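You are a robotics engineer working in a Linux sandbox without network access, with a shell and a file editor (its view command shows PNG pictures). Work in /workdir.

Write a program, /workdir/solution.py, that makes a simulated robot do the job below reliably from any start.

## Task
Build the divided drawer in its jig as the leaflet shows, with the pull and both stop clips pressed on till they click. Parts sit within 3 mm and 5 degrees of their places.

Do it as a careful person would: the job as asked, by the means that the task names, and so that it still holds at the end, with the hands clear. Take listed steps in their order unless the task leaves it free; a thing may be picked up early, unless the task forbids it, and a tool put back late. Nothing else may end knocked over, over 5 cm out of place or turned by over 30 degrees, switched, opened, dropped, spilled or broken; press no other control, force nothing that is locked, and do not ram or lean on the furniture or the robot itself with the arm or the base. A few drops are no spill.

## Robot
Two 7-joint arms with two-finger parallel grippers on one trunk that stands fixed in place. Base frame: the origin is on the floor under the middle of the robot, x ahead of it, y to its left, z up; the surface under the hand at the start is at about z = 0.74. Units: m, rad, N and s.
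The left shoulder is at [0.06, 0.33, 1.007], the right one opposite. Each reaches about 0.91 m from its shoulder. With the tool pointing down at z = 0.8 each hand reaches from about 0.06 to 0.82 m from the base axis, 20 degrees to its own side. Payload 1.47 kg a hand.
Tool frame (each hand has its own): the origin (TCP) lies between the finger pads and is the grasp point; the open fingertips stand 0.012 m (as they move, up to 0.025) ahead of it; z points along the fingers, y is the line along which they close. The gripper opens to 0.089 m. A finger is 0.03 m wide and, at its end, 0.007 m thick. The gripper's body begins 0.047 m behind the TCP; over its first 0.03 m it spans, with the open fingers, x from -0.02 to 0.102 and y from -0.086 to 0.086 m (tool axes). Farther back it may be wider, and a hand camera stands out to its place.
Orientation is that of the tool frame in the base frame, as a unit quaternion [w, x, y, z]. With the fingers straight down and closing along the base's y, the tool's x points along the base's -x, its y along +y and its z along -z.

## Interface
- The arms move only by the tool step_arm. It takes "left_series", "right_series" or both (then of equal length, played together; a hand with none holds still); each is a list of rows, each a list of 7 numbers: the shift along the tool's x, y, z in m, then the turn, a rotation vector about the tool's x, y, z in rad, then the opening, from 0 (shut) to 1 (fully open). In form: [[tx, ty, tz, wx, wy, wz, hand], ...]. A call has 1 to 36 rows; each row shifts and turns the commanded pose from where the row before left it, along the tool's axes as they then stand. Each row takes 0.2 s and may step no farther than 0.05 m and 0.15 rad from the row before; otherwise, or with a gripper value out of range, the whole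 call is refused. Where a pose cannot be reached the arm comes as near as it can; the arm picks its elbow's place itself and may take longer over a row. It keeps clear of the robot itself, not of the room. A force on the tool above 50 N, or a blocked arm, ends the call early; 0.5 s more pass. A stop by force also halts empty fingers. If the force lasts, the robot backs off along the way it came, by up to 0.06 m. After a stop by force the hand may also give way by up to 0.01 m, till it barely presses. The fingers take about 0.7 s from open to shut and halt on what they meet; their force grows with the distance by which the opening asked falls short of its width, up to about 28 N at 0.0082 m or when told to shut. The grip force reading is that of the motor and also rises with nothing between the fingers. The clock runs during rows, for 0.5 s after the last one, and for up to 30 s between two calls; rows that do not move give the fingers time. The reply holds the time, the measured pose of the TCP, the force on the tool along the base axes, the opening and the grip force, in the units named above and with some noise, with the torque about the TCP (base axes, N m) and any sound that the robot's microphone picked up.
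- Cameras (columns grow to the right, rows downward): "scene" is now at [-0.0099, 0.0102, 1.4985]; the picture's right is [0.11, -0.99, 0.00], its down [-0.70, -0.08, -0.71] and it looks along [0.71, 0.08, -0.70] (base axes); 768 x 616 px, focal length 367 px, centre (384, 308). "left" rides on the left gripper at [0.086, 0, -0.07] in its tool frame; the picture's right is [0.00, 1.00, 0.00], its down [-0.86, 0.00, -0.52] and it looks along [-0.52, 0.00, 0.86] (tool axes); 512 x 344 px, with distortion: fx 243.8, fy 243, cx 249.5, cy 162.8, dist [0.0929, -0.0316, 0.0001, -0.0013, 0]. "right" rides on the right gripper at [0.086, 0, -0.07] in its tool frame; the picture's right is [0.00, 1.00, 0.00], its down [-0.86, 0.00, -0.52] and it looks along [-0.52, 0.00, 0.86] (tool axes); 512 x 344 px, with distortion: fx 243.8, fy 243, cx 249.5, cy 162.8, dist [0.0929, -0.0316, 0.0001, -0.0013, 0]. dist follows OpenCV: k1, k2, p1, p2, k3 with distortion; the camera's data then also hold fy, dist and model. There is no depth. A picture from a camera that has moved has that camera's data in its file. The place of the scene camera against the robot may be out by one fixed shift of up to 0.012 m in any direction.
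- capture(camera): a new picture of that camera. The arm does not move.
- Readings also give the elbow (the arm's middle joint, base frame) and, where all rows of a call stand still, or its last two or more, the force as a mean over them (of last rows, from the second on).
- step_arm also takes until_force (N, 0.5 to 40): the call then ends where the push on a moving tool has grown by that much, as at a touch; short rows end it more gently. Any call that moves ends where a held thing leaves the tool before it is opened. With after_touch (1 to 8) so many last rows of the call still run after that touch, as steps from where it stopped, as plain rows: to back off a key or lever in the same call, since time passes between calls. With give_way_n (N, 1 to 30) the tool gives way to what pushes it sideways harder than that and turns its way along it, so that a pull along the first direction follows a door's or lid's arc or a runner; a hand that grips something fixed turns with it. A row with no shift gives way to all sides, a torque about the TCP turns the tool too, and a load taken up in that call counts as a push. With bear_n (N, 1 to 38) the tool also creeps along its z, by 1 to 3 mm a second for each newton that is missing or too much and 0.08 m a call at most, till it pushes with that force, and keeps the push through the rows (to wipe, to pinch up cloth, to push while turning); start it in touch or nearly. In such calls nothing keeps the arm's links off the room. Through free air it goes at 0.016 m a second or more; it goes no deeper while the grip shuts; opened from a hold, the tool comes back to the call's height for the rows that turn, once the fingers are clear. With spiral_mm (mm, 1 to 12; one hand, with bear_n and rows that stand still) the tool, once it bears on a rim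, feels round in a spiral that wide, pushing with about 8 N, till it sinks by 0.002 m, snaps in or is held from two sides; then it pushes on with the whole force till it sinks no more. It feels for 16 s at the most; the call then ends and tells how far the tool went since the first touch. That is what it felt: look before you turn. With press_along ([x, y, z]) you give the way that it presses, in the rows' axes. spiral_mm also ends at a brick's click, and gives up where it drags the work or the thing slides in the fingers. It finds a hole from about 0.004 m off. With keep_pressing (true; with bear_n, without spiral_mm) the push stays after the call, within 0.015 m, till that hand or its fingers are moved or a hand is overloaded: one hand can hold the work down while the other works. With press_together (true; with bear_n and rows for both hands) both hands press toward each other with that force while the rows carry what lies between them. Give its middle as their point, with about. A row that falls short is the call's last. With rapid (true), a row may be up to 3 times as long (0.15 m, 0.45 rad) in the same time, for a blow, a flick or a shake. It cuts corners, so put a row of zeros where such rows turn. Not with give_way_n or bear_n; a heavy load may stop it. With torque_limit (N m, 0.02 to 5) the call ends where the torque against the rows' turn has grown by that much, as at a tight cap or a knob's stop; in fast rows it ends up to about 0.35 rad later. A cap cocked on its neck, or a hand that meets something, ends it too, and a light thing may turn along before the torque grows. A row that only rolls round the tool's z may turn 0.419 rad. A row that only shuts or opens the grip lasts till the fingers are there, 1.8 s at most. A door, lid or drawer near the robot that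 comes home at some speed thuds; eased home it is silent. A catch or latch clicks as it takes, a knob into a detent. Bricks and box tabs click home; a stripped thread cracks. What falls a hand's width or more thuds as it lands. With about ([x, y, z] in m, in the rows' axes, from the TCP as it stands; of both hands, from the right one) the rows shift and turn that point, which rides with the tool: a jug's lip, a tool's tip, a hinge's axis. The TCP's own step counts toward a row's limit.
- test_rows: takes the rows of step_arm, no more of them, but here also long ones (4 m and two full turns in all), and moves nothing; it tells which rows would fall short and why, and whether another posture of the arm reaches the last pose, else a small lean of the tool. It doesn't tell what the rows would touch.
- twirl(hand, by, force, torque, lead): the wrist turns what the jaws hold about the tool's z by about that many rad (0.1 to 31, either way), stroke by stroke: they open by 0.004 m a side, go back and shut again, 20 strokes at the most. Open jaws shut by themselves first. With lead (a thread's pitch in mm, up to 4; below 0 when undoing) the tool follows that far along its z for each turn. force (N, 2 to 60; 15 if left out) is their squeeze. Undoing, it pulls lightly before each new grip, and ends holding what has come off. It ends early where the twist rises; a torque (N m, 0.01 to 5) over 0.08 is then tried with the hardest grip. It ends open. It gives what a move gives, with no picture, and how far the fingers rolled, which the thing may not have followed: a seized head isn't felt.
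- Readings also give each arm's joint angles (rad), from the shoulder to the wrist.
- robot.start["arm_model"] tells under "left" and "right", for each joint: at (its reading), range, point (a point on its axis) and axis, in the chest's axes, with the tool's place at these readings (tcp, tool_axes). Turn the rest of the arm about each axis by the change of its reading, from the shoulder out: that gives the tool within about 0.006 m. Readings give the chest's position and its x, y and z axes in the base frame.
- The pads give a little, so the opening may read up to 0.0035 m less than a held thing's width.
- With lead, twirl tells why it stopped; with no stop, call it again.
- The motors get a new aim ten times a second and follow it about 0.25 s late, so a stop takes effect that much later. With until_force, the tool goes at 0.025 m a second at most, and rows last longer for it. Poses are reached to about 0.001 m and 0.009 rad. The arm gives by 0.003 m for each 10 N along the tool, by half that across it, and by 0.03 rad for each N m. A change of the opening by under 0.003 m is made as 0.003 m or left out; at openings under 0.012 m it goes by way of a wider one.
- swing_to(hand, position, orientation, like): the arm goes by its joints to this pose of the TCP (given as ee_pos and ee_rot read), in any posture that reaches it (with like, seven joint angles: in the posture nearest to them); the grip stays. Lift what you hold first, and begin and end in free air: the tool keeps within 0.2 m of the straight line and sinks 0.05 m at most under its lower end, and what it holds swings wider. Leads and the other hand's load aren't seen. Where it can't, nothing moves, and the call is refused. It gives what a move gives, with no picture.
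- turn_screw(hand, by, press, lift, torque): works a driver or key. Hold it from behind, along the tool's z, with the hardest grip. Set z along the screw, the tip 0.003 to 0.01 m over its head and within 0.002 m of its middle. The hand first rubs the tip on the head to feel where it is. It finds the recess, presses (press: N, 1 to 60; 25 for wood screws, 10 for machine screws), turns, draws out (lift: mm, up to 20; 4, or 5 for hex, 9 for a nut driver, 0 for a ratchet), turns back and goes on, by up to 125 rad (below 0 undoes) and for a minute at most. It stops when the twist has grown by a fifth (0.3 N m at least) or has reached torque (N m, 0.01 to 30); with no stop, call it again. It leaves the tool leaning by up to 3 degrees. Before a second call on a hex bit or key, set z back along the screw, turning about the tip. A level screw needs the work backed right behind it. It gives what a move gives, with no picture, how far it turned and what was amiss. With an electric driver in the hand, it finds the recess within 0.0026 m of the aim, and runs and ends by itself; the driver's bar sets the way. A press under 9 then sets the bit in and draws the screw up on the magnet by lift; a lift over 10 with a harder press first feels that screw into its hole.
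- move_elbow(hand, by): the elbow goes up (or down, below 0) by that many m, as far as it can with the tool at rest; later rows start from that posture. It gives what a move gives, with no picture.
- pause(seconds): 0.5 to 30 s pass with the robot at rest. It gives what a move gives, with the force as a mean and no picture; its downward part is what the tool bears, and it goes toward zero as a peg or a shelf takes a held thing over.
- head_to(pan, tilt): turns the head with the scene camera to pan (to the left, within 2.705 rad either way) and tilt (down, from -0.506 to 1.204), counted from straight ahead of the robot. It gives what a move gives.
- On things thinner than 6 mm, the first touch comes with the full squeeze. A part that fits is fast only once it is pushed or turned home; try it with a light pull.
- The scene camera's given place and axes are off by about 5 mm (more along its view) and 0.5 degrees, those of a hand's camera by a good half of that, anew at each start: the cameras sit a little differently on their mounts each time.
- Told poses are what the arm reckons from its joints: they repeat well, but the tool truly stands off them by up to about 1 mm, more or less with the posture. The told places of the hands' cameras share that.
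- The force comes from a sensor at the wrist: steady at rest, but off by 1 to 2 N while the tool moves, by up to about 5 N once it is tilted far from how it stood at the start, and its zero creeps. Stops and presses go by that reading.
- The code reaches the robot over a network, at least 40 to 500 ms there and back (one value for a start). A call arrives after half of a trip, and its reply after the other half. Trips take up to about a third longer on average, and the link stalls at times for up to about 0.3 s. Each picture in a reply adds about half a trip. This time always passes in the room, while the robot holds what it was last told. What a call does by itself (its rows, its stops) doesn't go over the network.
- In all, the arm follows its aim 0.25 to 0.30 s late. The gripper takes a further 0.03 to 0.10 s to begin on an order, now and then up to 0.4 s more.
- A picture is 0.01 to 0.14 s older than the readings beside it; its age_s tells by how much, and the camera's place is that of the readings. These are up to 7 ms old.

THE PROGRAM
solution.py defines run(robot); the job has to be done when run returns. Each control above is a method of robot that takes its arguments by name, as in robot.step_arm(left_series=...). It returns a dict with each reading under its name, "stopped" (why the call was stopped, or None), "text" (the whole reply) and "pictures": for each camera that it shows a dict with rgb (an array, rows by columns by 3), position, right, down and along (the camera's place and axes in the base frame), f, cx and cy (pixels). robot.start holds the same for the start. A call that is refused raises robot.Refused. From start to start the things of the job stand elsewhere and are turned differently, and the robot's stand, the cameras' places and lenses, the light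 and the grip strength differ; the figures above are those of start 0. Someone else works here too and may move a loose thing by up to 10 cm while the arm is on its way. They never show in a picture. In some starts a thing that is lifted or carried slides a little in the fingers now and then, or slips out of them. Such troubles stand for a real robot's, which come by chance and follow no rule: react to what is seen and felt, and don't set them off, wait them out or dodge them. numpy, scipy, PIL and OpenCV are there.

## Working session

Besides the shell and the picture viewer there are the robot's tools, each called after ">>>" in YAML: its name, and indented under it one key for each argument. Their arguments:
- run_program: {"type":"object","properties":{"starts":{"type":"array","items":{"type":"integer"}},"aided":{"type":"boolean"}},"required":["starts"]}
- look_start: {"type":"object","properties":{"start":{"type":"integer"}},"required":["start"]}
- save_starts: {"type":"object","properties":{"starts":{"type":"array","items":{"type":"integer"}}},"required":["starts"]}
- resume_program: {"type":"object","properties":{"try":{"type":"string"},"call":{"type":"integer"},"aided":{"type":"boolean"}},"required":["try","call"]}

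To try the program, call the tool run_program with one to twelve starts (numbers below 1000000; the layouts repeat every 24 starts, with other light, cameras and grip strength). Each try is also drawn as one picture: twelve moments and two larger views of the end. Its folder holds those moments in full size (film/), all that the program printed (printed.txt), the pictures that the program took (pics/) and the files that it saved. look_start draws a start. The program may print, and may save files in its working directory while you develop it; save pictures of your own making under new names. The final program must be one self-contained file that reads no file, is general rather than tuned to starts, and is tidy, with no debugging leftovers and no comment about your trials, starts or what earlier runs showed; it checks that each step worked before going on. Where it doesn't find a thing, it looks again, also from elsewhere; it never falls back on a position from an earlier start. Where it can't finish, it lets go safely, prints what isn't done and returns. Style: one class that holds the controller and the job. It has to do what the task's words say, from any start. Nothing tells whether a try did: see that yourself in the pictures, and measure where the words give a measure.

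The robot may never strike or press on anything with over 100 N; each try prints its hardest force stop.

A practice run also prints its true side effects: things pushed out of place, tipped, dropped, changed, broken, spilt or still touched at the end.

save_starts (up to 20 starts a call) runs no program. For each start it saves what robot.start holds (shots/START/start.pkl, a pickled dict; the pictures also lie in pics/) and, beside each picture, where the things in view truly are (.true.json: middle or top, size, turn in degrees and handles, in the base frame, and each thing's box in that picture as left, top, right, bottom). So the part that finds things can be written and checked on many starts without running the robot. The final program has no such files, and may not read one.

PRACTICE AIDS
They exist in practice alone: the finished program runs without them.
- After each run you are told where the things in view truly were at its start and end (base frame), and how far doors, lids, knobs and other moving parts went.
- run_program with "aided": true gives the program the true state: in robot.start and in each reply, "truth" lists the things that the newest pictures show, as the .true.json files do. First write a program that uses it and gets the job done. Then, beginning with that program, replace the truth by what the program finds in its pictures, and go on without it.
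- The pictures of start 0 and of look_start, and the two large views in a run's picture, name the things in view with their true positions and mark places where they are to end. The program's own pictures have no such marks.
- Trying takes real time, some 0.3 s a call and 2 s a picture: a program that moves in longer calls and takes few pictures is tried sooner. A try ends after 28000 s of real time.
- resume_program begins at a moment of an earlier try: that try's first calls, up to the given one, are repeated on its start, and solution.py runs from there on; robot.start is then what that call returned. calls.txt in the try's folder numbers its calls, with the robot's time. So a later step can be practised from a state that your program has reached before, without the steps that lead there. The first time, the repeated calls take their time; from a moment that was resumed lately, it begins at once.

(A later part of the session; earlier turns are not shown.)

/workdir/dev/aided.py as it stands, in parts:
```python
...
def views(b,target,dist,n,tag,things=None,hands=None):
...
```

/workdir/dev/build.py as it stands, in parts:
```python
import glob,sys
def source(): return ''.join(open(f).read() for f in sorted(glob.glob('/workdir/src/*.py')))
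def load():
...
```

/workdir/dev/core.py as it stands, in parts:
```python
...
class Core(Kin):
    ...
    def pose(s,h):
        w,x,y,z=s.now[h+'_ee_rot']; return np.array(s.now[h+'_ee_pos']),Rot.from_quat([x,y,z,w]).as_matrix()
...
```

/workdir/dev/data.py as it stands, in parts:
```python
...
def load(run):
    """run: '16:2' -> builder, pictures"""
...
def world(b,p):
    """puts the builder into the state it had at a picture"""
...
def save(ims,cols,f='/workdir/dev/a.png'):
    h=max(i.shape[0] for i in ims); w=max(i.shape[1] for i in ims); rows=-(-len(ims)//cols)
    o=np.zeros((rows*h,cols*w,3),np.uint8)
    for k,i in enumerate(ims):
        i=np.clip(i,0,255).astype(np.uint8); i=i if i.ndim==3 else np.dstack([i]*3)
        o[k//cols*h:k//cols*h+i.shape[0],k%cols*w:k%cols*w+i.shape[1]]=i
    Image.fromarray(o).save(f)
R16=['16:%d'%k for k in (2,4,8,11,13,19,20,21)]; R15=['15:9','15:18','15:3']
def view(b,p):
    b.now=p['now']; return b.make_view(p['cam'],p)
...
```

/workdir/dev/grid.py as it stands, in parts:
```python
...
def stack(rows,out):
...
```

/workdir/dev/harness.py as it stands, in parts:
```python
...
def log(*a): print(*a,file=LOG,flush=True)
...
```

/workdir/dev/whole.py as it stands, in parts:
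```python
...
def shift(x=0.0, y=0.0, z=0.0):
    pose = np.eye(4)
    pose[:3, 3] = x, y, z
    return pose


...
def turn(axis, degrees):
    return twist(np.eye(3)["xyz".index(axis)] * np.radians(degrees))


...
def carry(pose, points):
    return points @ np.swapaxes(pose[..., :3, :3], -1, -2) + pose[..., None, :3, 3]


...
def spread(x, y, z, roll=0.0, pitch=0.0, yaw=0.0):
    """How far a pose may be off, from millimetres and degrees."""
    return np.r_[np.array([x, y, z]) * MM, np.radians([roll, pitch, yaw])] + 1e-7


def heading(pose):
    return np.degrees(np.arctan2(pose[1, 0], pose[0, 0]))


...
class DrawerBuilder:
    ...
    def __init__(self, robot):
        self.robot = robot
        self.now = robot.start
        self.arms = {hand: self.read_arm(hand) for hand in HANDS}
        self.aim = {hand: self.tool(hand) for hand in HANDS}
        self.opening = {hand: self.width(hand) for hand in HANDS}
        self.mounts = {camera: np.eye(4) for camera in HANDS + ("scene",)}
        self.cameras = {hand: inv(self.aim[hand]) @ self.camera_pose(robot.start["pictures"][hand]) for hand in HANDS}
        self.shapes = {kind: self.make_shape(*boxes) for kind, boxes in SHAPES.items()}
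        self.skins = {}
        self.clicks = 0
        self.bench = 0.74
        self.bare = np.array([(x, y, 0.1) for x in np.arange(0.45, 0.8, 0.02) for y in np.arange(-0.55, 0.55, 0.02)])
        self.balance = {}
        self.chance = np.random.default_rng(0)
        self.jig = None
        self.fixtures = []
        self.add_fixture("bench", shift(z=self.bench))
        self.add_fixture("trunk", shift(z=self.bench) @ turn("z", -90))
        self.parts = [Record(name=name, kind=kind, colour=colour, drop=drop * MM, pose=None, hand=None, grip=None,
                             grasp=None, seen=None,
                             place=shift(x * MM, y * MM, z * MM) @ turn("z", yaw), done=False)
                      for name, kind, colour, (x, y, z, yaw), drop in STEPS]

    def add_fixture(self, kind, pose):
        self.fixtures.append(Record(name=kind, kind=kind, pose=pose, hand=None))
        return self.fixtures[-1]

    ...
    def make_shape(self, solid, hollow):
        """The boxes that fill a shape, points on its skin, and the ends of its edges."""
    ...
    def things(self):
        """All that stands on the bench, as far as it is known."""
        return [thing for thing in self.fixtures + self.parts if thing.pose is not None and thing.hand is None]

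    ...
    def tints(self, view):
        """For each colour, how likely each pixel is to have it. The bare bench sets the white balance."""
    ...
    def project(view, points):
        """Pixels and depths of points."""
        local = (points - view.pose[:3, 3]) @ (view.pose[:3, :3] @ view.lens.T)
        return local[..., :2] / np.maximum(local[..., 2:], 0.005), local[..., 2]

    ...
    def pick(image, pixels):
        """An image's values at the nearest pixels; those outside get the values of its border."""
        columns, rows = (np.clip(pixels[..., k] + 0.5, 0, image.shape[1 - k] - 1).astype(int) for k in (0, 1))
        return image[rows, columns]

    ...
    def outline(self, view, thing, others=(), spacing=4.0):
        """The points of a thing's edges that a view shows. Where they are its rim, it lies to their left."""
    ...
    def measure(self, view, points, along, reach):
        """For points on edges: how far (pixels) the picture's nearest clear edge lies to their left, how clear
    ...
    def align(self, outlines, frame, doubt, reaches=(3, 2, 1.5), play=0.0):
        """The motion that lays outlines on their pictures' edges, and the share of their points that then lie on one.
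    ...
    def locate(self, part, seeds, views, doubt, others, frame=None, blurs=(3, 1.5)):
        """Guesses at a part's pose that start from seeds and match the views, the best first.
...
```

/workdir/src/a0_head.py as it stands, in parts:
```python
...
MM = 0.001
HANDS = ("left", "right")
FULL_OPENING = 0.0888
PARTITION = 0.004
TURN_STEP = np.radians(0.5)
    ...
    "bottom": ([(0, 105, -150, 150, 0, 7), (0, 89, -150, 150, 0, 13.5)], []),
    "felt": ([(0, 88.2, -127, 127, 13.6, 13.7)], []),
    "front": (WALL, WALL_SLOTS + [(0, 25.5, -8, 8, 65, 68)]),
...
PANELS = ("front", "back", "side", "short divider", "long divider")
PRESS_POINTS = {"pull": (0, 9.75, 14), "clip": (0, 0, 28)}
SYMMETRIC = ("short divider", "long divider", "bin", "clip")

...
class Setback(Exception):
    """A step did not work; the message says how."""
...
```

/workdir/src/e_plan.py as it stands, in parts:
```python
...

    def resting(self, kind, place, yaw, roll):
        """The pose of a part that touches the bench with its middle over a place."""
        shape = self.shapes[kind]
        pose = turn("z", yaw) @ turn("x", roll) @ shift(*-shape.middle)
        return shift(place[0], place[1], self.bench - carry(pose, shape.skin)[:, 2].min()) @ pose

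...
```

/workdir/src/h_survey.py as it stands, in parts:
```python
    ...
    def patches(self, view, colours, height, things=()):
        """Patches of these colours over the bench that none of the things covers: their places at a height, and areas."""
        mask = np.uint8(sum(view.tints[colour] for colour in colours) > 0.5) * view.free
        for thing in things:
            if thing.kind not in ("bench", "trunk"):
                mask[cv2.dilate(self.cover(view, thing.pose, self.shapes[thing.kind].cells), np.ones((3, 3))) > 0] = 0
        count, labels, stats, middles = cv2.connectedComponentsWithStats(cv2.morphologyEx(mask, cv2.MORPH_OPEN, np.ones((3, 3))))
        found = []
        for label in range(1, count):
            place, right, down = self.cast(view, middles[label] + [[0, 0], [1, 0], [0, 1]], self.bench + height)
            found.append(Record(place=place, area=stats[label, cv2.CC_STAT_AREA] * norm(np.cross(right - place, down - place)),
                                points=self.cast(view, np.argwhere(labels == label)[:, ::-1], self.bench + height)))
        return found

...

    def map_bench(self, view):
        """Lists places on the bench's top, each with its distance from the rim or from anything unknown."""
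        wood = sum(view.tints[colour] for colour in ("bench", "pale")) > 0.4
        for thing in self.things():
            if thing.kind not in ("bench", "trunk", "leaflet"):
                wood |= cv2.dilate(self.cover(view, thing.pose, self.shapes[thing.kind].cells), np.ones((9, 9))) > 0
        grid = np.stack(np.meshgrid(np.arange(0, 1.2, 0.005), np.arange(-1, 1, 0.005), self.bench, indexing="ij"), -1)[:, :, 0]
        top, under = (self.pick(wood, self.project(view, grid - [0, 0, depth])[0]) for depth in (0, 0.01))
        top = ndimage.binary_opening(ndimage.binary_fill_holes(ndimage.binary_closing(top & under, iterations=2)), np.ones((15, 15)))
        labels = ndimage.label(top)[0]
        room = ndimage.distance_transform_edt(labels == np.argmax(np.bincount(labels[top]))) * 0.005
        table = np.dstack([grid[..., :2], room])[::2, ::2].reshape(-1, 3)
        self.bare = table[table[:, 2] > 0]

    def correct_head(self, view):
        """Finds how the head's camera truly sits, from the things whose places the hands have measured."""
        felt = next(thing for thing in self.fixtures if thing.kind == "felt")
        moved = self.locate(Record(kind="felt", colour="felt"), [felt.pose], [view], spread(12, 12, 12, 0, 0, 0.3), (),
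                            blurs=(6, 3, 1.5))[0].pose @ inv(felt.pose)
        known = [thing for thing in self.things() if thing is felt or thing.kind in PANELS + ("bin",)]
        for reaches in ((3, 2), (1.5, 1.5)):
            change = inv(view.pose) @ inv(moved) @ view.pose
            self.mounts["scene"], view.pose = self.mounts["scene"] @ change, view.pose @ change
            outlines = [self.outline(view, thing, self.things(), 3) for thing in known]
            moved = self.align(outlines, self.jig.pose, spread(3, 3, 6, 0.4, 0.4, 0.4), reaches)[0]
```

View /workdir/dev/a.png

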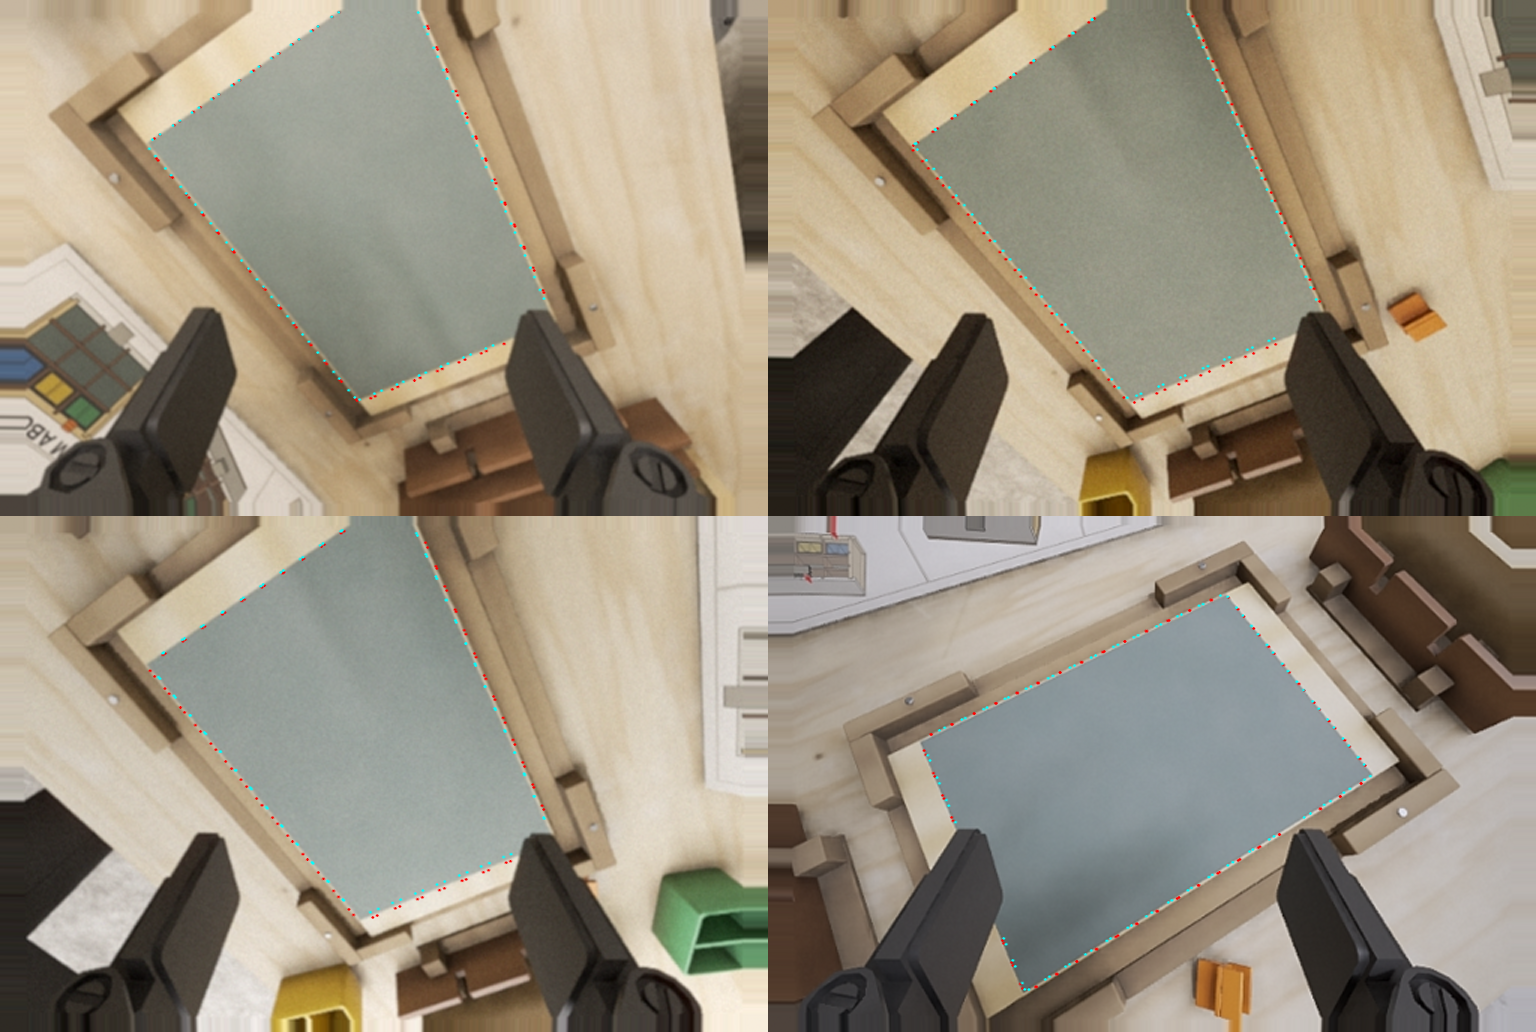

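```bash
cd /workdir/dev; cat > t.py <<'E'
from data import *
def err(T,U): return np.r_[(T-U)[:3,3]*1e3,(heading(T)-heading(U)+180)%360-180]
E=[];R=[]
for r in R16+R15:
    b,P=load(r); world(b,P[0]); J=b.jig.pose
    b.shapes['felt']=b.make_shape([(0,87.5,-126.8,126.8,13.6,13.7)],[])
    V=[view(b,p) for p in P if p['tag'].startswith('felt')][:4]
    o=[]
    for VV in (V,V[:1],V[1:2],V[2:3],V[3:]):
        g=b.locate(Record(kind='felt',colour='felt'),[J@shift(.005,.005)],VV,spread(15,15,0,0,0,1),(),blurs=(10,5,2))[0]; e=err(g.pose,J)[[0,1,3]]; o.append(str(np.round(e,2))); E.append(e)
        if len(VV)==1:
            ol=g.outlines[0]; m,c,gn=b.measure(VV[0],ol.points,ol.along,2); L=carry(inv(g.pose),ol.points); row=[]
            for ax,h in((0,.087),(1,.126)):
                k=abs(L[:,ax])>h; row.append(np.median(m[k]/(gn[k,ax]*np.sign(L[k,ax])))*1e3 if k.sum()>10 else 0)
            R.append(row)
    print(r,*o)
E=np.array(E).reshape(-1,5,3); print(E[:,0].mean(0),E[:,0].std(0),E[:,1:].reshape(-1,3).std(0),np.mean(R,0),np.std(R,0))
E
python3 t.py
```

```text
16:2 [-0.85 -0.1  -0.01] [ 0.82 -0.54 -0.03] [-0.76 -0.25 -0.05] [-1.14 -0.25 -0.05] [-0.7   0.24  0.05]
16:4 [-1.13 -0.12  0.06] [-1.83 -0.13  0.11] [ 0.1  -0.48  0.14] [ 0.19 -0.01  0.03] [-1.29  0.1   0.  ]
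16:8 [-0.8   0.36 -0.01] [ 1.3   1.   -0.06] [-0.87  0.47 -0.08] [ 0.83 -0.26 -0.07] [-0.77  0.16 -0.03]
16:11 [0.61 0.69 0.01] [ 1.02  0.51 -0.02] [-0.42  0.55  0.02] [0.95 0.55 0.07] [ 0.89  1.15 -0.02]
16:13 [-0.11  0.45 -0.01] [-0.96  0.65  0.04] [ 0.19  0.38 -0.01] [-1.61  0.69 -0.03] [ 0.29  0.06 -0.07]
16:19 [ 0.26  0.1  -0.01] [-0.39  0.13 -0.02] [1.65 0.23 0.02] [-0.87  0.07 -0.01] [ 0.82 -0.01 -0.01]
16:20 [-0.23 -0.03  0.01] [ 1.61 -0.32 -0.01] [-0.24 -0.28  0.  ] [ 1.28 -0.07 -0.01] [-0.15  0.56  0.04]
16:21 [-1.64  0.46 -0.02] [-1.8   0.59 -0.01] [-1.59  1.11 -0.06] [-1.56 -0.13 -0.05] [ 0.17  0.28 -0.06]
15:9 [-0.02 -0.13  0.01] [ 0.15  0.21 -0.43] [ 1.21 -0.64  0.03] [1.44 0.29 0.03] [-0.48 -0.22  0.  ]
15:18 [-0.65 -0.61  0.  ] [-0.91 -0.41  0.04] [ 1.07 -0.8   0.03] [ 1.13 -0.57  0.01] [-0.55 -0.68  0.  ]
15:3 [0.23 1.08 0.05] [-1.28  1.81  0.08] [ 1.   -0.84 -0.01] [0.26 1.09 0.08] [-0.09  0.54 -0.21]
[-0.39  0.19  0.01] [0.65 0.45 0.03] [1.01 0.57 0.09] [0.03 0.03] [0.16 0.29]
```

```bash
cd /workdir/dev; cat > t.py <<'E'
from data import *
def err(T,U): return np.r_[(T-U)[:3,3]*1e3,(heading(T)-heading(U)+180)%360-180]
D=[]
for r in R16+R15:
    b,P=load(r); world(b,P[0]); D.append((b,[view(b,p) for p in P if p['tag'].startswith('felt')][:4]))
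def mk(v,mode):
    w=Record(**vars(v)); I=v.image+4
    if mode==0: c=np.log(I[...,0]/I[...,2])*300+128
    if mode==1: c=v.tints['felt']*100
    if mode==2: c=np.log(I[...,0]/I[...,1])*600+128
    if mode==3:
        c=np.log(I[...,0]/I[...,2])-(b.balance[v.camera][0]-b.balance[v.camera][1]); c=np.clip(c,-.25,-.02)*400+128
    w.image=np.dstack([c]*3).astype(np.float32); return w
for mode in range(4):
  E=[];R=[]
  for b,V in D:
    J=b.jig.pose; b.shapes['felt']=b.make_shape([(0,88,-127,127,13.6,13.7)],[]); V=[mk(v,mode) for v in V]
    for VV in (V,V[:1],V[1:2],V[2:3],V[3:]):
        g=Record(kind='felt',pose=J); O=[b.outline(v,g,(),2) for v in VV]
        g.pose=b.align(O,J,spread(5,5,0,0,0,1),(4,3,2,2),MM)[0]@J; E.append(err(g.pose,J)[[0,1,3]])
        if len(VV)==1:
            ol=b.outline(VV[0],g,(),2); m,c,gn=b.measure(VV[0],ol.points,ol.along,2); L=carry(inv(g.pose),ol.points); row=[]
            for ax,h in((0,.087),(1,.126)):
                k=abs(L[:,ax])>h; row.append(np.median(m[k]/(gn[k,ax]*np.sign(L[k,ax])))*1e3 if k.sum()>10 else 0)
            R.append(row)
  E=np.array(E).reshape(-1,5,3); print(mode,E[:,0].mean(0),E[:,0].std(0),E[:,1:].reshape(-1,3).std(0),np.mean(R,0),np.std(R,0))
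E
python3 t.py
```

```text
0 [ 0.16  0.09 -0.02] [0.37 0.66 0.02] [0.52 1.16 0.07] [ 0.22 -0.06] [0.15 0.41]
1 [-0.28  0.11 -0.02] [0.77 0.59 0.02] [1.36 1.23 0.05] [-0.63 -0.24] [0.59 0.76]
2 [ 0.33  0.15 -0.01] [0.39 0.42 0.03] [0.59 0.64 0.06] [-0.06 -0.5 ] [0.24 0.33]
3 [-0.32  0.1   0.  ] [0.76 0.63 0.03] [1.5  1.13 0.12] [-0.71 -0.44] [0.66 0.74]
```

```bash
cd /workdir/dev; cat > t.py <<'E'
from data import *
ims=[]
for r in R16+R15:
    b,P=load(r); row=[]
    for p in P:
        if p['tag'] in('loose pull','at pull','done pull'):
            world(b,p); T=b.parts[11].pose; t=[t for t in p['truth'] if t['name']=='edge pull']
            if not t: continue
            t=t[0]; T=shift(*t['centre'])@turn('z',t['yaw'])@shift(z=-.007)
            v=view(b,p); g=np.stack(np.meshgrid(np.arange(-30,30,.4)*MM,np.arange(-26,26,.4)*MM,.014,indexing='xy'),-1)[:,:,0]
            px=b.project(v,carry(T,g))[0].astype(np.float32); im=cv2.remap(v.image,px,None,cv2.INTER_CUBIC)
            m=np.median(im[30:100,30:120],axis=(0,1)); row.append((im-m)*3+128)
    ims+=(row+[np.zeros((130,150,3))]*5)[:5]
ims.append(ims[0]*0)
save(ims,10)
E
python3 t.py
```

```text
(no output)
```

View /workdir/dev/a.png

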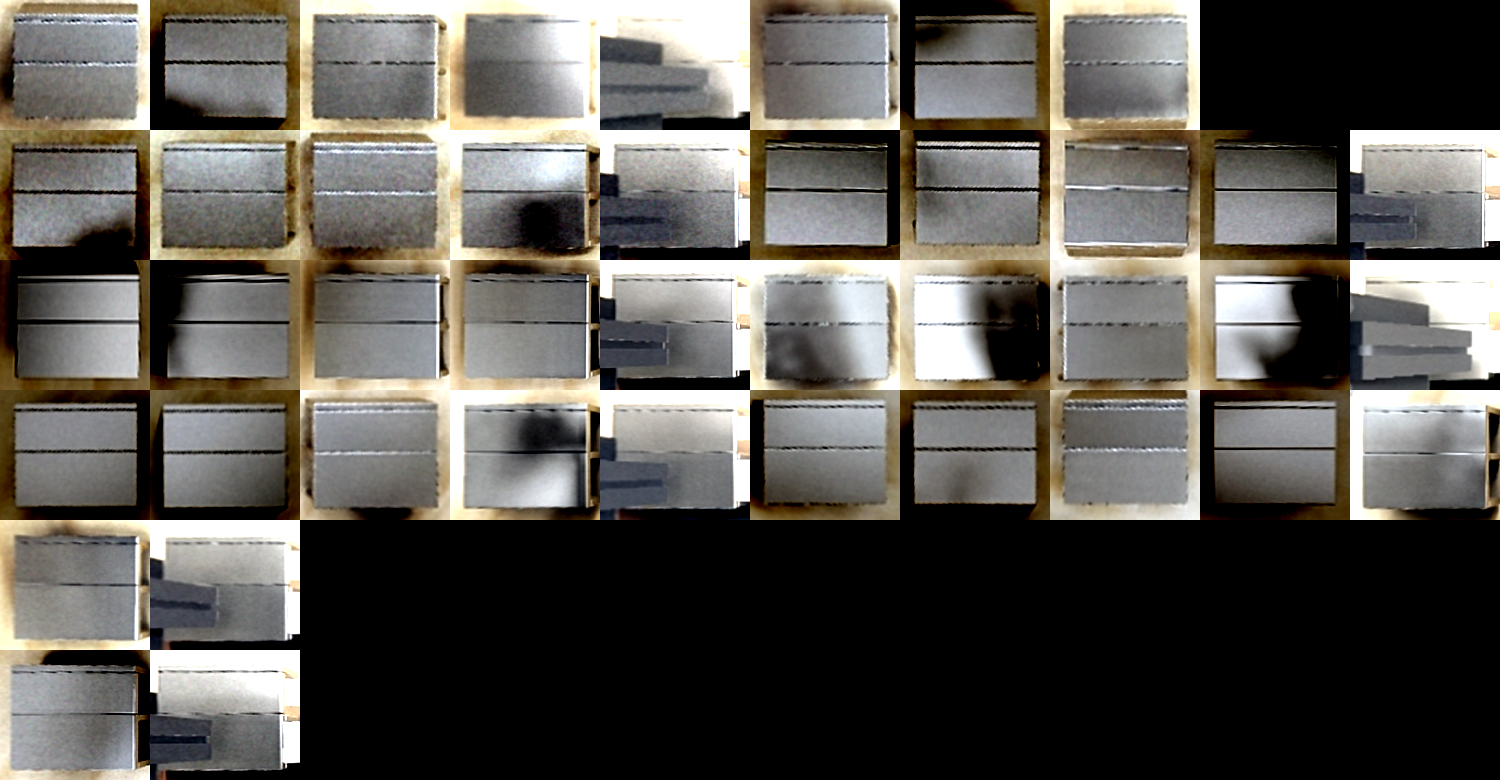

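```bash
cd /workdir; python3 - <<'E'
import re,glob
for p in glob.glob('src/*.py'):
    s=open(p).read(); s=s.replace("        self.bench = 0.74\n","").replace("self.bench","BENCH"); open(p,'w').write(s)
for p in ('dev/aided.py',):
    s=open(p).read(); s=s.replace("s.bench","BENCH"); open(p,'w').write(s)
p='src/a0_head.py'; s=open(p).read()
s=s.replace('FULL_OPENING = 0.0888\n','BENCH = 0.74\nFULL_OPENING = 0.0888\n')
s=s.replace('"felt": ([(0, 88.2, -127, 127, 13.6, 13.7)], []),','"felt": ([(0, 88, -126.6, 126.6, 13.6, 13.7)], []),')
s=s.replace('SYMMETRIC = (','PULL_SEAMS = (-1.5, -18.3)\nSYMMETRIC = (')
open(p,'w').write(s)
p='src/e_plan.py'; s=open(p).read()
s=s.replace('''    def resting(self, kind, place, yaw, roll):''','''    def resting(self, kind, place, yaw, roll=0, pitch=0):''')
s=s.replace('''turn("z", yaw) @ turn("x", roll) @ shift(*-shape.middle)''','''turn("z", yaw) @ turn("y", pitch) @ turn("x", roll) @ shift(*-shape.middle)''')
open(p,'w').write(s)
p='src/h_survey.py'; s=open(p).read()
a=s.index('    def map_bench'); b=s.index('    def correct_head')
s=s[:a]+'''    def measure_felt(self, views):
        """The pose of the jig from close views. The felt's rim shows best in hue alone."""
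        felt = self.locate(Record(kind="felt", colour="felt"), [self.jig.pose], views, spread(15, 15, 0, 0, 0, 1), (),
                           blurs=(10, 5, 2))[0]
        if felt.score < 0.8:
            raise Setback("the drawer's bottom is not where the head saw it")
        hues = [Record(**{**vars(view), "image": 128 + 600 * view.tones[..., [0, 0, 0]]}) for view in views]
        outlines = [self.outline(view, felt, (), 2) for view in hues]
        return self.align(outlines, felt.pose, spread(3, 3, 0, 0, 0, 0.5), (3, 2, 2), MM)[0] @ felt.pose

    def spot_panels(self, views):
        """Finds the panels, which stand in racks on both sides of the jig. Long ones are sought first."""
        for part in sorted((part for part in self.parts if part.kind in PANELS), key=lambda part: -self.shapes[part.kind].size[0]):
            guesses = []
            for side, group in views.items():
                taken = [(inv(self.jig.pose) @ thing.pose)[1, 3] for thing in self.things() if thing.kind == "rack"]
                seeds = [self.jig.pose @ shift(0, y, 0.004) for y in side * np.arange(0.2, 0.5, 0.008)
                         if all(abs(y - other) > 0.028 for other in taken)]
                guesses += self.locate(part, seeds, group, spread(15, 4, 0, 0, 0, 1), self.things())[:1]
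                guesses[-1].views = group
            best = max(guesses, key=lambda guess: guess.score)
            best = self.locate(part, [best.pose, best.pose @ turn("z", 180)], best.views, spread(5, 1, 0, 0, 0, 0.5),
                               self.things(), blurs=(1.5,))[0]
            part.score = best.score
            if best.score > 0.4:
                part.pose = best.pose
                self.add_fixture("rack", best.pose)

    def map_bench(self, view):
        """Lists places on the bench's top, each with its distance from the rim. The rim runs square to the jig."""
        xs, ys = np.arange(-0.6, 0.8, 0.005), np.arange(-1, 1, 0.005)
        grid = carry(self.jig.pose, np.stack(np.meshgrid(xs, ys, 0, indexing="ij"), -1)[:, :, 0])
        tones = self.pick(view.tones, self.project(view, grid)[0])
        rooms = []
        for line, profile in ((xs, tones[:, np.abs(ys) < 0.5]), (ys, tones[np.abs(xs) < 0.2].swapaxes(0, 1))):
            profile = np.median(profile, axis=1)
            change = norm((profile - ndimage.median_filter(profile, (41, 1))) / [0.04, 0.05, 0.12], axis=1)
            rim = line[(change > 1) & (np.abs(line) > (0.15 if line is xs else 0.5))]
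            rooms.append(np.minimum(line - max([line[0], *rim[rim < 0]]), min([line[-1], *rim[rim > 0]]) - line))
        table = np.dstack([grid[..., :2], np.minimum.outer(*rooms)])[::2, ::2].reshape(-1, 3)
        self.bare = table[table[:, 2] > 0]

'''+s[b:]
open(p,'w').write(s)
E
cd dev; cat > t.py <<'E'
from data import *
def err(T,U): return np.r_[(T-U)[:3,3]*1e3,(heading(T)-heading(U)+180)%360-180]
for r in sys.argv[1:] or R16+R15:
    b,P=load(r); world(b,P[0]); J=b.jig.pose; T={p.name:(p.kind,p.pose) for p in b.parts}
    v=view(b,P[0]); V=[view(b,p) for p in P if p['tag'].startswith('felt')][:4]
    RV=[view(b,p) for p in P if p['tag'].startswith('rack')]
    b.fixtures=[f for f in b.fixtures if f.kind!='rack']
    for p in b.parts: p.pose=None
    b.map_bench(v); print(r,'felt',err(b.measure_felt(V),J),'bench',b.bare[:,:2].min(0)-J[:2,3],b.bare[:,:2].max(0)-J[:2,3],len(RV))
    t0=time.time(); b.spot_panels({s:[w for w in RV if w.camera==h] for h,s in (('left',1),('right',-1))})
    print('   %.0fs'%(time.time()-t0),*['%s %.2f %s'%(p.kind[:2],p.score,None if p.pose is None else np.round(min((err(p.pose,U) for k,U in T.values() if k==p.kind),key=lambda e:norm(e[:3]))[[0,1,3]],1)) for p in b.parts[:8]])
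E
python3 t.py 2>&1 | sed 's/  */ /g'
```

```text
16:2 felt [-0.75 -0.08 -0. -0.01] bench [-0.17 -0.74] [0.21 0.75] 4
 20s ba 0.85 [ 0.5 -0.8 -0. ] fr 1.21 [ 0.5 -0.8 -0. ] si 1.03 [-0. -0.1 -0. ] si 0.76 [-0.1 -0.1 -0.1] sh 1.36 [ -0. -0.1 179.9] sh 1.12 [ 0.5 -0.1 180. ] lo 1.40 [ 0.5 -0.4 -0.1] lo 1.25 [ 0.3 -0.3 179.9]
16:4 felt [-1.46 -0.18 -0. 0. ] bench [-0.17 -0.74] [0.16 0.75] 4
 21s ba 0.95 [-0.9 -0.5 0.1] fr 1.41 [-1.5 -0.9 0.1] si 1.01 [-0.4 -0.2 -0. ] si 0.77 [-0.7 -0.2 -0. ] sh 1.34 [ -0.6 -0.3 179.9] sh 0.98 [ -0.9 -0.2 -179.8] lo 1.33 [ -0.8 -0.6 -179.9] lo 1.12 [ -0.8 -0.3 -179.9]
16:8 felt [ 0.37 0.05 0. -0.09] bench [-0.17 -0.74] [0.47 0.75] 4
 20s ba 0.98 [0.1 0.6 0. ] fr 1.44 [ 0. 0.3 -0. ] si 0.92 [-0. 0.1 -0.1] si 0.71 [-0. 0. -0.] sh 1.34 [ 0.1 0.1 -0.1] sh 1.05 [ 0.3 0.9 -179.9] lo 1.40 [0.2 0.7 0. ] lo 1.19 [ -0.2 0.8 -179.9]
16:11 felt [ 1.33 0.64 -0. -0.02] bench [-0.23 -0.75] [0.47 0.74] 4
 21s ba 0.97 [1. 0.5 0. ] fr 1.29 [ 0.9 0.6 -0. ] si 1.07 [0.3 0.9 0.1] si 0.80 [ 0.1 0.9 -0.1] sh 1.31 [ 0.4 0.8 180. ] sh 1.14 [0.8 0.9 0.1] lo 1.46 [ 1.1 0.9 180. ] lo 1.29 [0.8 0.8 0. ]
16:13 felt [-0.39 0.4 0. -0.05] bench [-0.23 -0.74] [0.29 0.75] 4
 19s ba 0.95 [-0.2 0.9 0.1] fr 1.36 [-0.3 1. 0.1] si 0.92 [-0.3 0.4 -0.1] si 0.77 [-0.5 0.4 -0.1] sh 1.35 [-0.2 0.5 -0.1] sh 1.18 [-0.1 1.3 0.1] lo 1.52 [ -0.2 1.4 -180. ] lo 1.38 [ 0. 1.3 -179.9]
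16:19 felt [ 0.48 0.08 0. -0.05] bench [-0.23 -0.75] [0.24 0.75] 4
 19s ba 0.92 [ 0.8 -0.2 -0. ] fr 1.32 [ 0.7 -0. -0.1] si 0.98 [0.1 0.2 0. ] si 0.74 [ 0.1 0.2 -0. ] sh 1.34 [ 0.1 0.1 -0.1] sh 1.12 [ 0.8 0.4 180. ] lo 1.46 [ 0.8 0.3 179.9] lo 1.29 [ 0.8 0.3 180. ]
16:20 felt [ 1.39 -0.01 0. 0.01] bench [-0.23 -0.74] [0.25 0.75] 4
 20s ba 0.99 [ 0.8 -0.4 -0. ] fr 1.48 [ 0.7 -0.5 0. ] si 0.97 [ 0.5 -0. 0. ] si 0.75 [ 0.7 -0. 0.1] sh 1.35 [ 0.9 0. 180. ] sh 1.06 [ 0.8 -0.3 180. ] lo 1.39 [ 0.9 -0.4 180. ] lo 1.23 [ 0.8 -0.5 180. ]
16:21 felt [-1.06 0.48 -0. 0.03] bench [-0.21 -0.74] [0.46 0.75] 4
 20s ba 0.82 [-0.4 0.3 -0. ] fr 1.21 [-0.6 0.5 -0. ] si 0.95 [-0.8 -0.1 -0. ] si 0.73 [-1.1 -0.1 -0. ] sh 1.28 [-0.9 -0.2 -0.1] sh 1.02 [-0.5 0.9 -0. ] lo 1.38 [-0.7 0.8 -0.1] lo 1.18 [ -0.6 0.7 180. ]
15:9 felt [ 1.16 -0.23 -0. -0.07] bench [-0.17 -0.74] [0.47 0.74] 2
 10s ba 0.86 [ 0.8 -0.6 0. ] fr 1.28 [ 0.8 -0.7 0. ] si 1.10 [ 0.6 -0.3 0.1] si 0.83 [ 1.2 0.1 -0. ] sh 1.34 [ 0.6 -0.2 -0.1] sh 0.98 [ 0.7 -0.5 0. ] lo 1.43 [ 0.9 -0.4 -180. ] lo 1.24 [ 1. -0.6 -0. ]
15:18 felt [ 0.13 -0.64 -0. -0.11] bench [-0.23 -0.74] [0.26 0.75] 2
 10s ba 0.86 [-0.7 -0.9 0.1] fr 1.27 [-0.9 -0.9 -0. ] si 0.88 [-0.3 -0.4 0.1] si 0.77 [-0.2 -0.6 0.1] sh 1.36 [ 0.1 -0.2 179.9] sh 1.07 [ -0.4 -0.6 -179.9] lo 1.45 [-0.7 -0.7 -0. ] lo 1.30 [ -0.4 -0.7 -180. ]
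15:3 felt [-0.38 0.94 0. 0. ] bench [-0.23 -0.74] [0.45 0.99] 2
 11s ba 0.86 [-0.8 0.5 -0.1] fr 1.17 [-0.5 0.1 0. ] si 0.98 [0.2 0.7 0.1] si 0.84 [ 0.3 0.5 -0.1] sh 1.34 [0.6 0.6 0.1] sh 0.96 [ -0.7 0.7 179.9] lo 1.50 [ -0.5 0.5 180. ] lo 1.13 [ -0.7 0.3 179.9]
```

```bash
cd /workdir/dev; cat > t.py <<'E'
from data import *
np.set_printoptions(linewidth=250)
def err(T,U): return np.r_[(T-U)[:3,3]*1e3,(heading(T)-heading(U)+180)%360-180]
E=[]
for r in R16+R15:
    b,P=load(r); world(b,P[0]); J=b.jig.pose
    v=view(b,P[0]); V=[view(b,p) for p in P if p['tag'].startswith('felt')][:4]
    xs=np.r_[np.arange(-.13,-.26,-.015),np.arange(.28,.44,.01)]; ys=np.arange(-.7,.7,.005); ys=ys[abs(ys)>.3]
    t=np.median(b.pick(v.tones,b.project(v,carry(J,np.stack(np.meshgrid(xs,ys,0,indexing='ij'),-1)[:,:,0]))[0]),axis=1)
    if r in R16[:6]: print(r,np.round(t[:,1]*100).astype(int),'\n    ',np.round(t[:,2]*100).astype(int))
    e=[]
    for blur in (0,1):
      for d in (-1.5,0,1.5):
        H=[Record(**{**vars(w),'image':(128+600*(w.tones[...,0] if blur else np.log((w.image[...,0]+4)/(w.image[...,1]+4))))[...,None].repeat(3,2)}) for w in V]
        g=Record(kind='felt',pose=J@shift(d*MM,d*MM)); e.append(err(b.align([b.outline(w,g,(),2) for w in H],g.pose,spread(3,3,0,0,0,.5),(4,3,2,2),MM)[0]@g.pose,J)[:2])
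    E.append(np.ravel(e))
print(np.array(E))
E
python3 t.py 2>&1
```

```text
16:2 [-1 -1  0  1  2  1  2 -8 -9  0  0  1  1  1  1  0  0 -1 -1 -1  0 -1  0  1  2] 
     [ -5  -3  -3  -1   4   2   4 -19 -39 -12 -15 -15   2   3   2   2   1  -1  -1  -2   0   0   2   2   3]
16:4 [  2   1   1   2   2   1   1 -10 -14   1   0   1   1   0  -1  -1  -1  -2  -2  -1   0  -1  -1   0   1] 
     [  0  -1   2   3   4   1   3 -27 -60 -17 -18 -20  -2   2   1   0   0  -1  -2  -2  -1   0   0   1   2]
16:8 [ 2  2  2 -1  1  1  1 -8 -5  0  1  1  1  1  0  0  0 -1 -1  0  1  0  0  1  2] 
     [ -5  -5  -5  -5   0   2   2 -32 -36   2   2   2   3   3   2   2   0   1   1  -1  -1   0   1   2   2]
16:11 [ 1  2  1  0  2  1  2 -7 -5  0 -1  0  1  1  0  1  1  0  0  0 -1 -1 -1  0  0] 
     [ -4  -5  -4  -5   5   6   6 -24 -31  -5  -6  -2   0  -1  -2  -3  -7  -7  -9  -9 -10 -10  -8  -8  -9]
16:13 [ 1  1  1  1  2  1  1 -5 -5  0  0  0  1  0  0  0 -1 -2 -1 -1 -1 -1 -1  0  1] 
     [-10 -10  -8  -3   5   4   5 -28 -35  -2  -2  -3  -3  -2  -4  -6  -5  -5  -6  -7  -8  -6  -7  -5  -6]
16:19 [ 0  2  1 -1  0  1  1 -7 -6  0 -1 -1  0  1  0 -1 -1 -2 -1 -1 -2 -1 -1  0  1] 
     [ -2   0   2  -2   1   0   2 -28 -37 -10 -10 -13  -4  -4  -5  -7  -7  -9  -8  -9  -8  -8  -6  -6  -8]
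[[-1.19 -0.08  0.34 -0.12  1.01 -0.17 -0.75 -0.12  0.55 -0.11  0.96 -0.14]
 [-1.58 -0.22 -0.11 -0.18  0.43 -0.1  -1.42 -0.22 -0.16 -0.2   0.34 -0.13]
 [-0.6   0.13  0.33  0.04  0.71  0.1   0.35  0.    0.4   0.04  0.7   0.43]
 [-0.22  0.58  0.24  0.63  1.37  0.65  0.24  0.62  0.36  0.66  1.34  0.67]
 [-0.9   0.29 -0.5   0.36  0.57  0.46 -0.42  0.35 -0.38  0.39  0.56  0.46]
 [-0.5   0.05  0.41  0.06  1.41  0.17  0.01  0.05  0.48  0.08  1.31  0.17]
 [-0.48  0.    0.79  0.04  1.35  0.09 -0.44 -0.03  0.84 -0.01  1.39  0.03]
 [-1.42  0.42  0.09  0.45  0.13  0.49 -0.82  0.43  0.02  0.45  0.07  0.49]
 [-0.5  -0.22  0.8  -0.18  1.27 -0.17  0.27 -0.26  1.15 -0.23  1.19 -0.18]
 [-0.47 -0.65  0.44 -0.62  0.85 -0.6   0.13 -0.67  0.76 -0.64  0.86 -0.61]
 [-0.5   0.85  0.02  0.87  0.66  0.88 -0.35  0.88  0.2   0.87  0.77  0.87]]
```

```bash
cd /workdir; python3 - <<'E'
p='src/h_survey.py'; s=open(p).read()
a=s.index('    def map_bench'); b=s.index('    def correct_head')
s=s[:a]+'''    def map_bench(self, view):
        """Lists places on the bench's top, each with its distance from the rim, a dark line square to the jig."""
        xs, ys = np.arange(-0.6, 0.48, 0.005), np.arange(-1, 1, 0.005)
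        grid = carry(self.jig.pose, np.stack(np.meshgrid(xs, ys, 0, indexing="ij"), -1)[:, :, 0])
        brightness = self.pick(view.tones[..., 2], self.project(view, grid)[0])
        along = np.percentile(brightness[:, np.abs(ys) < 0.6], 70, axis=1)
        across = np.percentile(brightness[np.abs(xs - 0.1) < 0.3], 70, axis=0)
        front = max([xs[0], *xs[(along < -0.12) & (xs < -0.13)]])
        rim = ys[across < ndimage.median_filter(across, 41) - 0.1]
        right, left = max([ys[0], *rim[rim < -0.5]]), min([ys[-1], *rim[rim > 0.5]])
        room = np.minimum.outer(np.minimum(xs - front, xs[-1] - xs), np.minimum(ys - right, left - ys)) - 0.005
        table = np.dstack([grid[..., :2], room])[::2, ::2].reshape(-1, 3)
        self.bare = table[table[:, 2] > 0]

'''+s[b:]
s=s.replace("spread(3, 3, 0, 0, 0, 0.5), (3, 2, 2), MM)","spread(3, 3, 0, 0, 0, 0.5), (5, 5, 5), MM)")
open(p,'w').write(s)
E
cd dev; cat > t.py <<'E'
from data import *
def err(T,U): return np.r_[(T-U)[:3,3]*1e3,(heading(T)-heading(U)+180)%360-180]
for r in sys.argv[1:] or R16+R15:
    b,P=load(r); world(b,P[0]); J=b.jig.pose
    v=view(b,P[0]); V=[view(b,p) for p in P if p['tag'].startswith('felt')][:4]
    b.map_bench(v); print(r,'felt',err(b.measure_felt(V),J),'bench',b.bare[:,:2].min(0)-J[:2,3],b.bare[:,:2].max(0)-J[:2,3])
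E
python3 t.py 2>&1 | sed 's/  */ /g'
```

```text
16:2 felt [-0.18 -0.16 -0. -0.04] bench [-0.23 -0.74] [0.47 0.75]
16:4 felt [-1.42 -0.17 -0. -0. ] bench [-0.23 -0.74] [0.47 0.75]
16:8 felt [ 0.36 0.38 0. -0.08] bench [-0.23 -0.74] [0.47 0.75]
16:11 felt [ 1.26 0.62 -0. -0.03] bench [-0.23 -0.75] [0.47 0.74]
16:13 felt [-0.38 0.4 0. -0.06] bench [-0.23 -0.75] [0.47 0.75]
16:19 felt [ 0.49 0.08 0. -0.07] bench [-0.23 -0.75] [0.47 0.75]
16:20 felt [ 1.38 -0.01 0. -0.01] bench [-0.23 -0.74] [0.47 0.75]
16:21 felt [-0.84 0.51 -0. 0.01] bench [-0.23 -0.74] [0.47 0.75]
15:9 felt [ 1.12 -0.23 -0. -0.09] bench [-0.23 -0.74] [0.47 0.74]
15:18 felt [ 0.71 -0.65 -0. -0.15] bench [-0.23 -0.74] [0.47 0.75]
15:3 felt [-0.18 0.91 0. -0.07] bench [-0.23 -0.74] [0.47 0.99]
```

```bash
cd /workdir/dev; cat > t.py <<'E'
from data import *
np.set_printoptions(linewidth=250)
xs=np.arange(84,94.1,.7); print(xs)
for r in ['16:4','16:20']:
    b,P=load(r); world(b,P[0]); J=b.jig.pose
    for w in [view(b,p) for p in P if p['tag'].startswith('felt')][:3]:
        print('eye',(w.pose[:3,3]-J[:3,3])*1e3)
        for sg in (-1,1):
            g=carry(J,np.stack(np.meshgrid(sg*xs*MM,np.arange(-.06,.06,.002),.0137,indexing='ij'),-1)[:,:,0]); px=b.project(w,g)[0].astype(np.float32)
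            ok=b.pick(w.free,px).all(0)
            if ok.sum()<10: continue
            c=cv2.remap(w.image,px,None,cv2.INTER_CUBIC)[:,ok].mean(1)
            print(sg,np.round(c[:,1]).astype(int),np.round(100*np.log(c[:,0]/c[:,1])).astype(int))
E
python3 t.py 2>&1
```

```text
[84.  84.7 85.4 86.1 86.8 87.5 88.2 88.9 89.6 90.3 91.  91.7 92.4 93.1 93.8]
eye [ 97.45 -57.29 243.15]
-1 [148 149 152 156 161 165 167 166 163 160 157 156 156 157 157] [-4 -3 -2  0  2  4  6  7  9 10 11 12 12 12 12]
1 [126 128 138 153 160 144 112  86  83  93 102 108 112 116 120] [-5 -3  0  3  6  9 13 19 21 20 19 19 19 18 18]
eye [  0.1  112.13 243.46]
-1 [141 141 141 143 149 159 166 165 157 148 144 144 145 146 148] [-5 -5 -4 -3 -1  2  4  7  9 11 12 13 13 13 13]
1 [132 138 147 151 144 132 121 116 116 118 120 122 124 126 128] [-3  0  3  6  9 12 15 17 17 17 17 17 17 16 16]
eye [-91.68  55.11 241.95]
-1 [119 119 118 116 122 152 168 142 111 107 111 114 116 119 121] [-7 -7 -7 -6 -2  2  5  9 14 16 16 15 15 15 14]
1 [113 119 129 136 134 122 109 103 104 106 108 109 111 112 113] [-4 -1  2  5  8 11 14 17 17 17 17 17 17 17 16]
eye [-95.04 -56.78 243.39]
-1 [157 153 158 191 211 182 149 145 150 153 156 158 161 163 165] [-3 -2  2  5  7 11 15 16 16 16 15 15 15 15 15]
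1 [119 117 116 119 129 141 145 138 124 114 112 115 117 118 119] [-4 -3 -2  1  3  6  9 12 16 19 20 20 20 20 20]
eye [ 97.56 -54.69 244.1 ]
-1 [150 155 166 178 183 177 166 159 158 160 161 161 162 163 164] [-1  1  3  5  8 10 12 14 14 14 15 15 15 14 14]
1 [139 139 138 133 141 183 201 149  88  79  96 110 117 121 126] [-4 -4 -4 -2  2  6  8 13 22 24 21 20 20 21 21]
eye [-94.25  57.1  237.74]
-1 [129 127 126 148 180 174 137 117 119 123 126 129 132 134 136] [-4 -3  0  5  8 11 16 20 20 19 19 19 18 18 18]
1 [117 116 117 123 133 141 140 130 118 111 111 113 114 116 117] [-3 -2  0  2  5  8 11 14 18 20 21 21 21 21 21]
```

```bash
cd /workdir; sed -i 's/"felt": (\[(0, 88, -126.6, 126.6, 13.6, 13.7)\], \[\]),/"felt": ([(0, 87.3, -126.6, 126.6, 13.6, 13.7)], []),/' src/a0_head.py; sed -i 's/(5, 5, 5), MM)/(4, 4, 3), MM)/' src/h_survey.py; cd dev; python3 t.py 2>&1 | sed 's/  */ /g' | cut -d' ' -f1-7; python3 - <<'E'
from data import *
b,P=load('16:4'); print([t for t in P[5]['truth']][:2])
E
```

```text
[84. 84.7 85.4 86.1 86.8 87.5 88.2
eye [ 97.45 -57.29 243.15]
-1 [148 149 152 156 161 165
1 [126 128 138 153 160 144
eye [ 0.1 112.13 243.46]
-1 [141 141 141 143 149 159
1 [132 138 147 151 144 132
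eye [-91.68 55.11 241.95]
-1 [119 119 118 116 122 152
1 [113 119 129 136 134 122
eye [-95.04 -56.78 243.39]
-1 [157 153 158 191 211 182
1 [119 117 116 119 129 141
eye [ 97.56 -54.69 244.1 ]
-1 [150 155 166 178 183 177
1 [139 139 138 133 141 183
eye [-94.25 57.1 237.74]
-1 [129 127 126 148 180 174
1 [117 116 117 123 133 141
[{'name': 'drawer front', 'centre': [0.6, 0.445, 0.778], 'size': [0.3, 0.016, 0.068], 'yaw': 0.0, 'tilt': 0, 'foot_top_z': [0.744, 0.812]}, {'name': 'drawer back', 'centre': [0.6, 0.395, 0.778], 'size': [0.3, 0.016, 0.068], 'yaw': 0.0, 'tilt': 0, 'foot_top_z': [0.744, 0.812]}]
```

```bash
cd /workdir/dev; cat > t.py <<'E'
from data import *
def err(T,U): return np.r_[(T-U)[:3,3]*1e3,(heading(T)-heading(U)+180)%360-180]
E=[]
for r in sys.argv[1:] or R16+R15:
    b,P=load(r); world(b,P[0]); J=b.jig.pose
    V=[view(b,p) for p in P if p['tag'].startswith('felt')][:4]
    E.append(err(b.measure_felt(V),J))
print(np.array(E).T)
E
python3 t.py
```

```text
[[-0.55 -1.43 -0.33  1.08  0.38  0.72 -0.38 -1.09  0.62  0.35  0.29]
 [-0.02 -0.22  0.41  0.68  0.41  0.08  0.01  0.48 -0.2  -0.64  0.9 ]
 [ 0.   -0.   -0.   -0.   -0.   -0.   -0.   -0.   -0.    0.   -0.  ]
 [-0.02  0.06 -0.03 -0.01 -0.07  0.    0.02  0.02 -0.06 -0.08 -0.  ]]
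```

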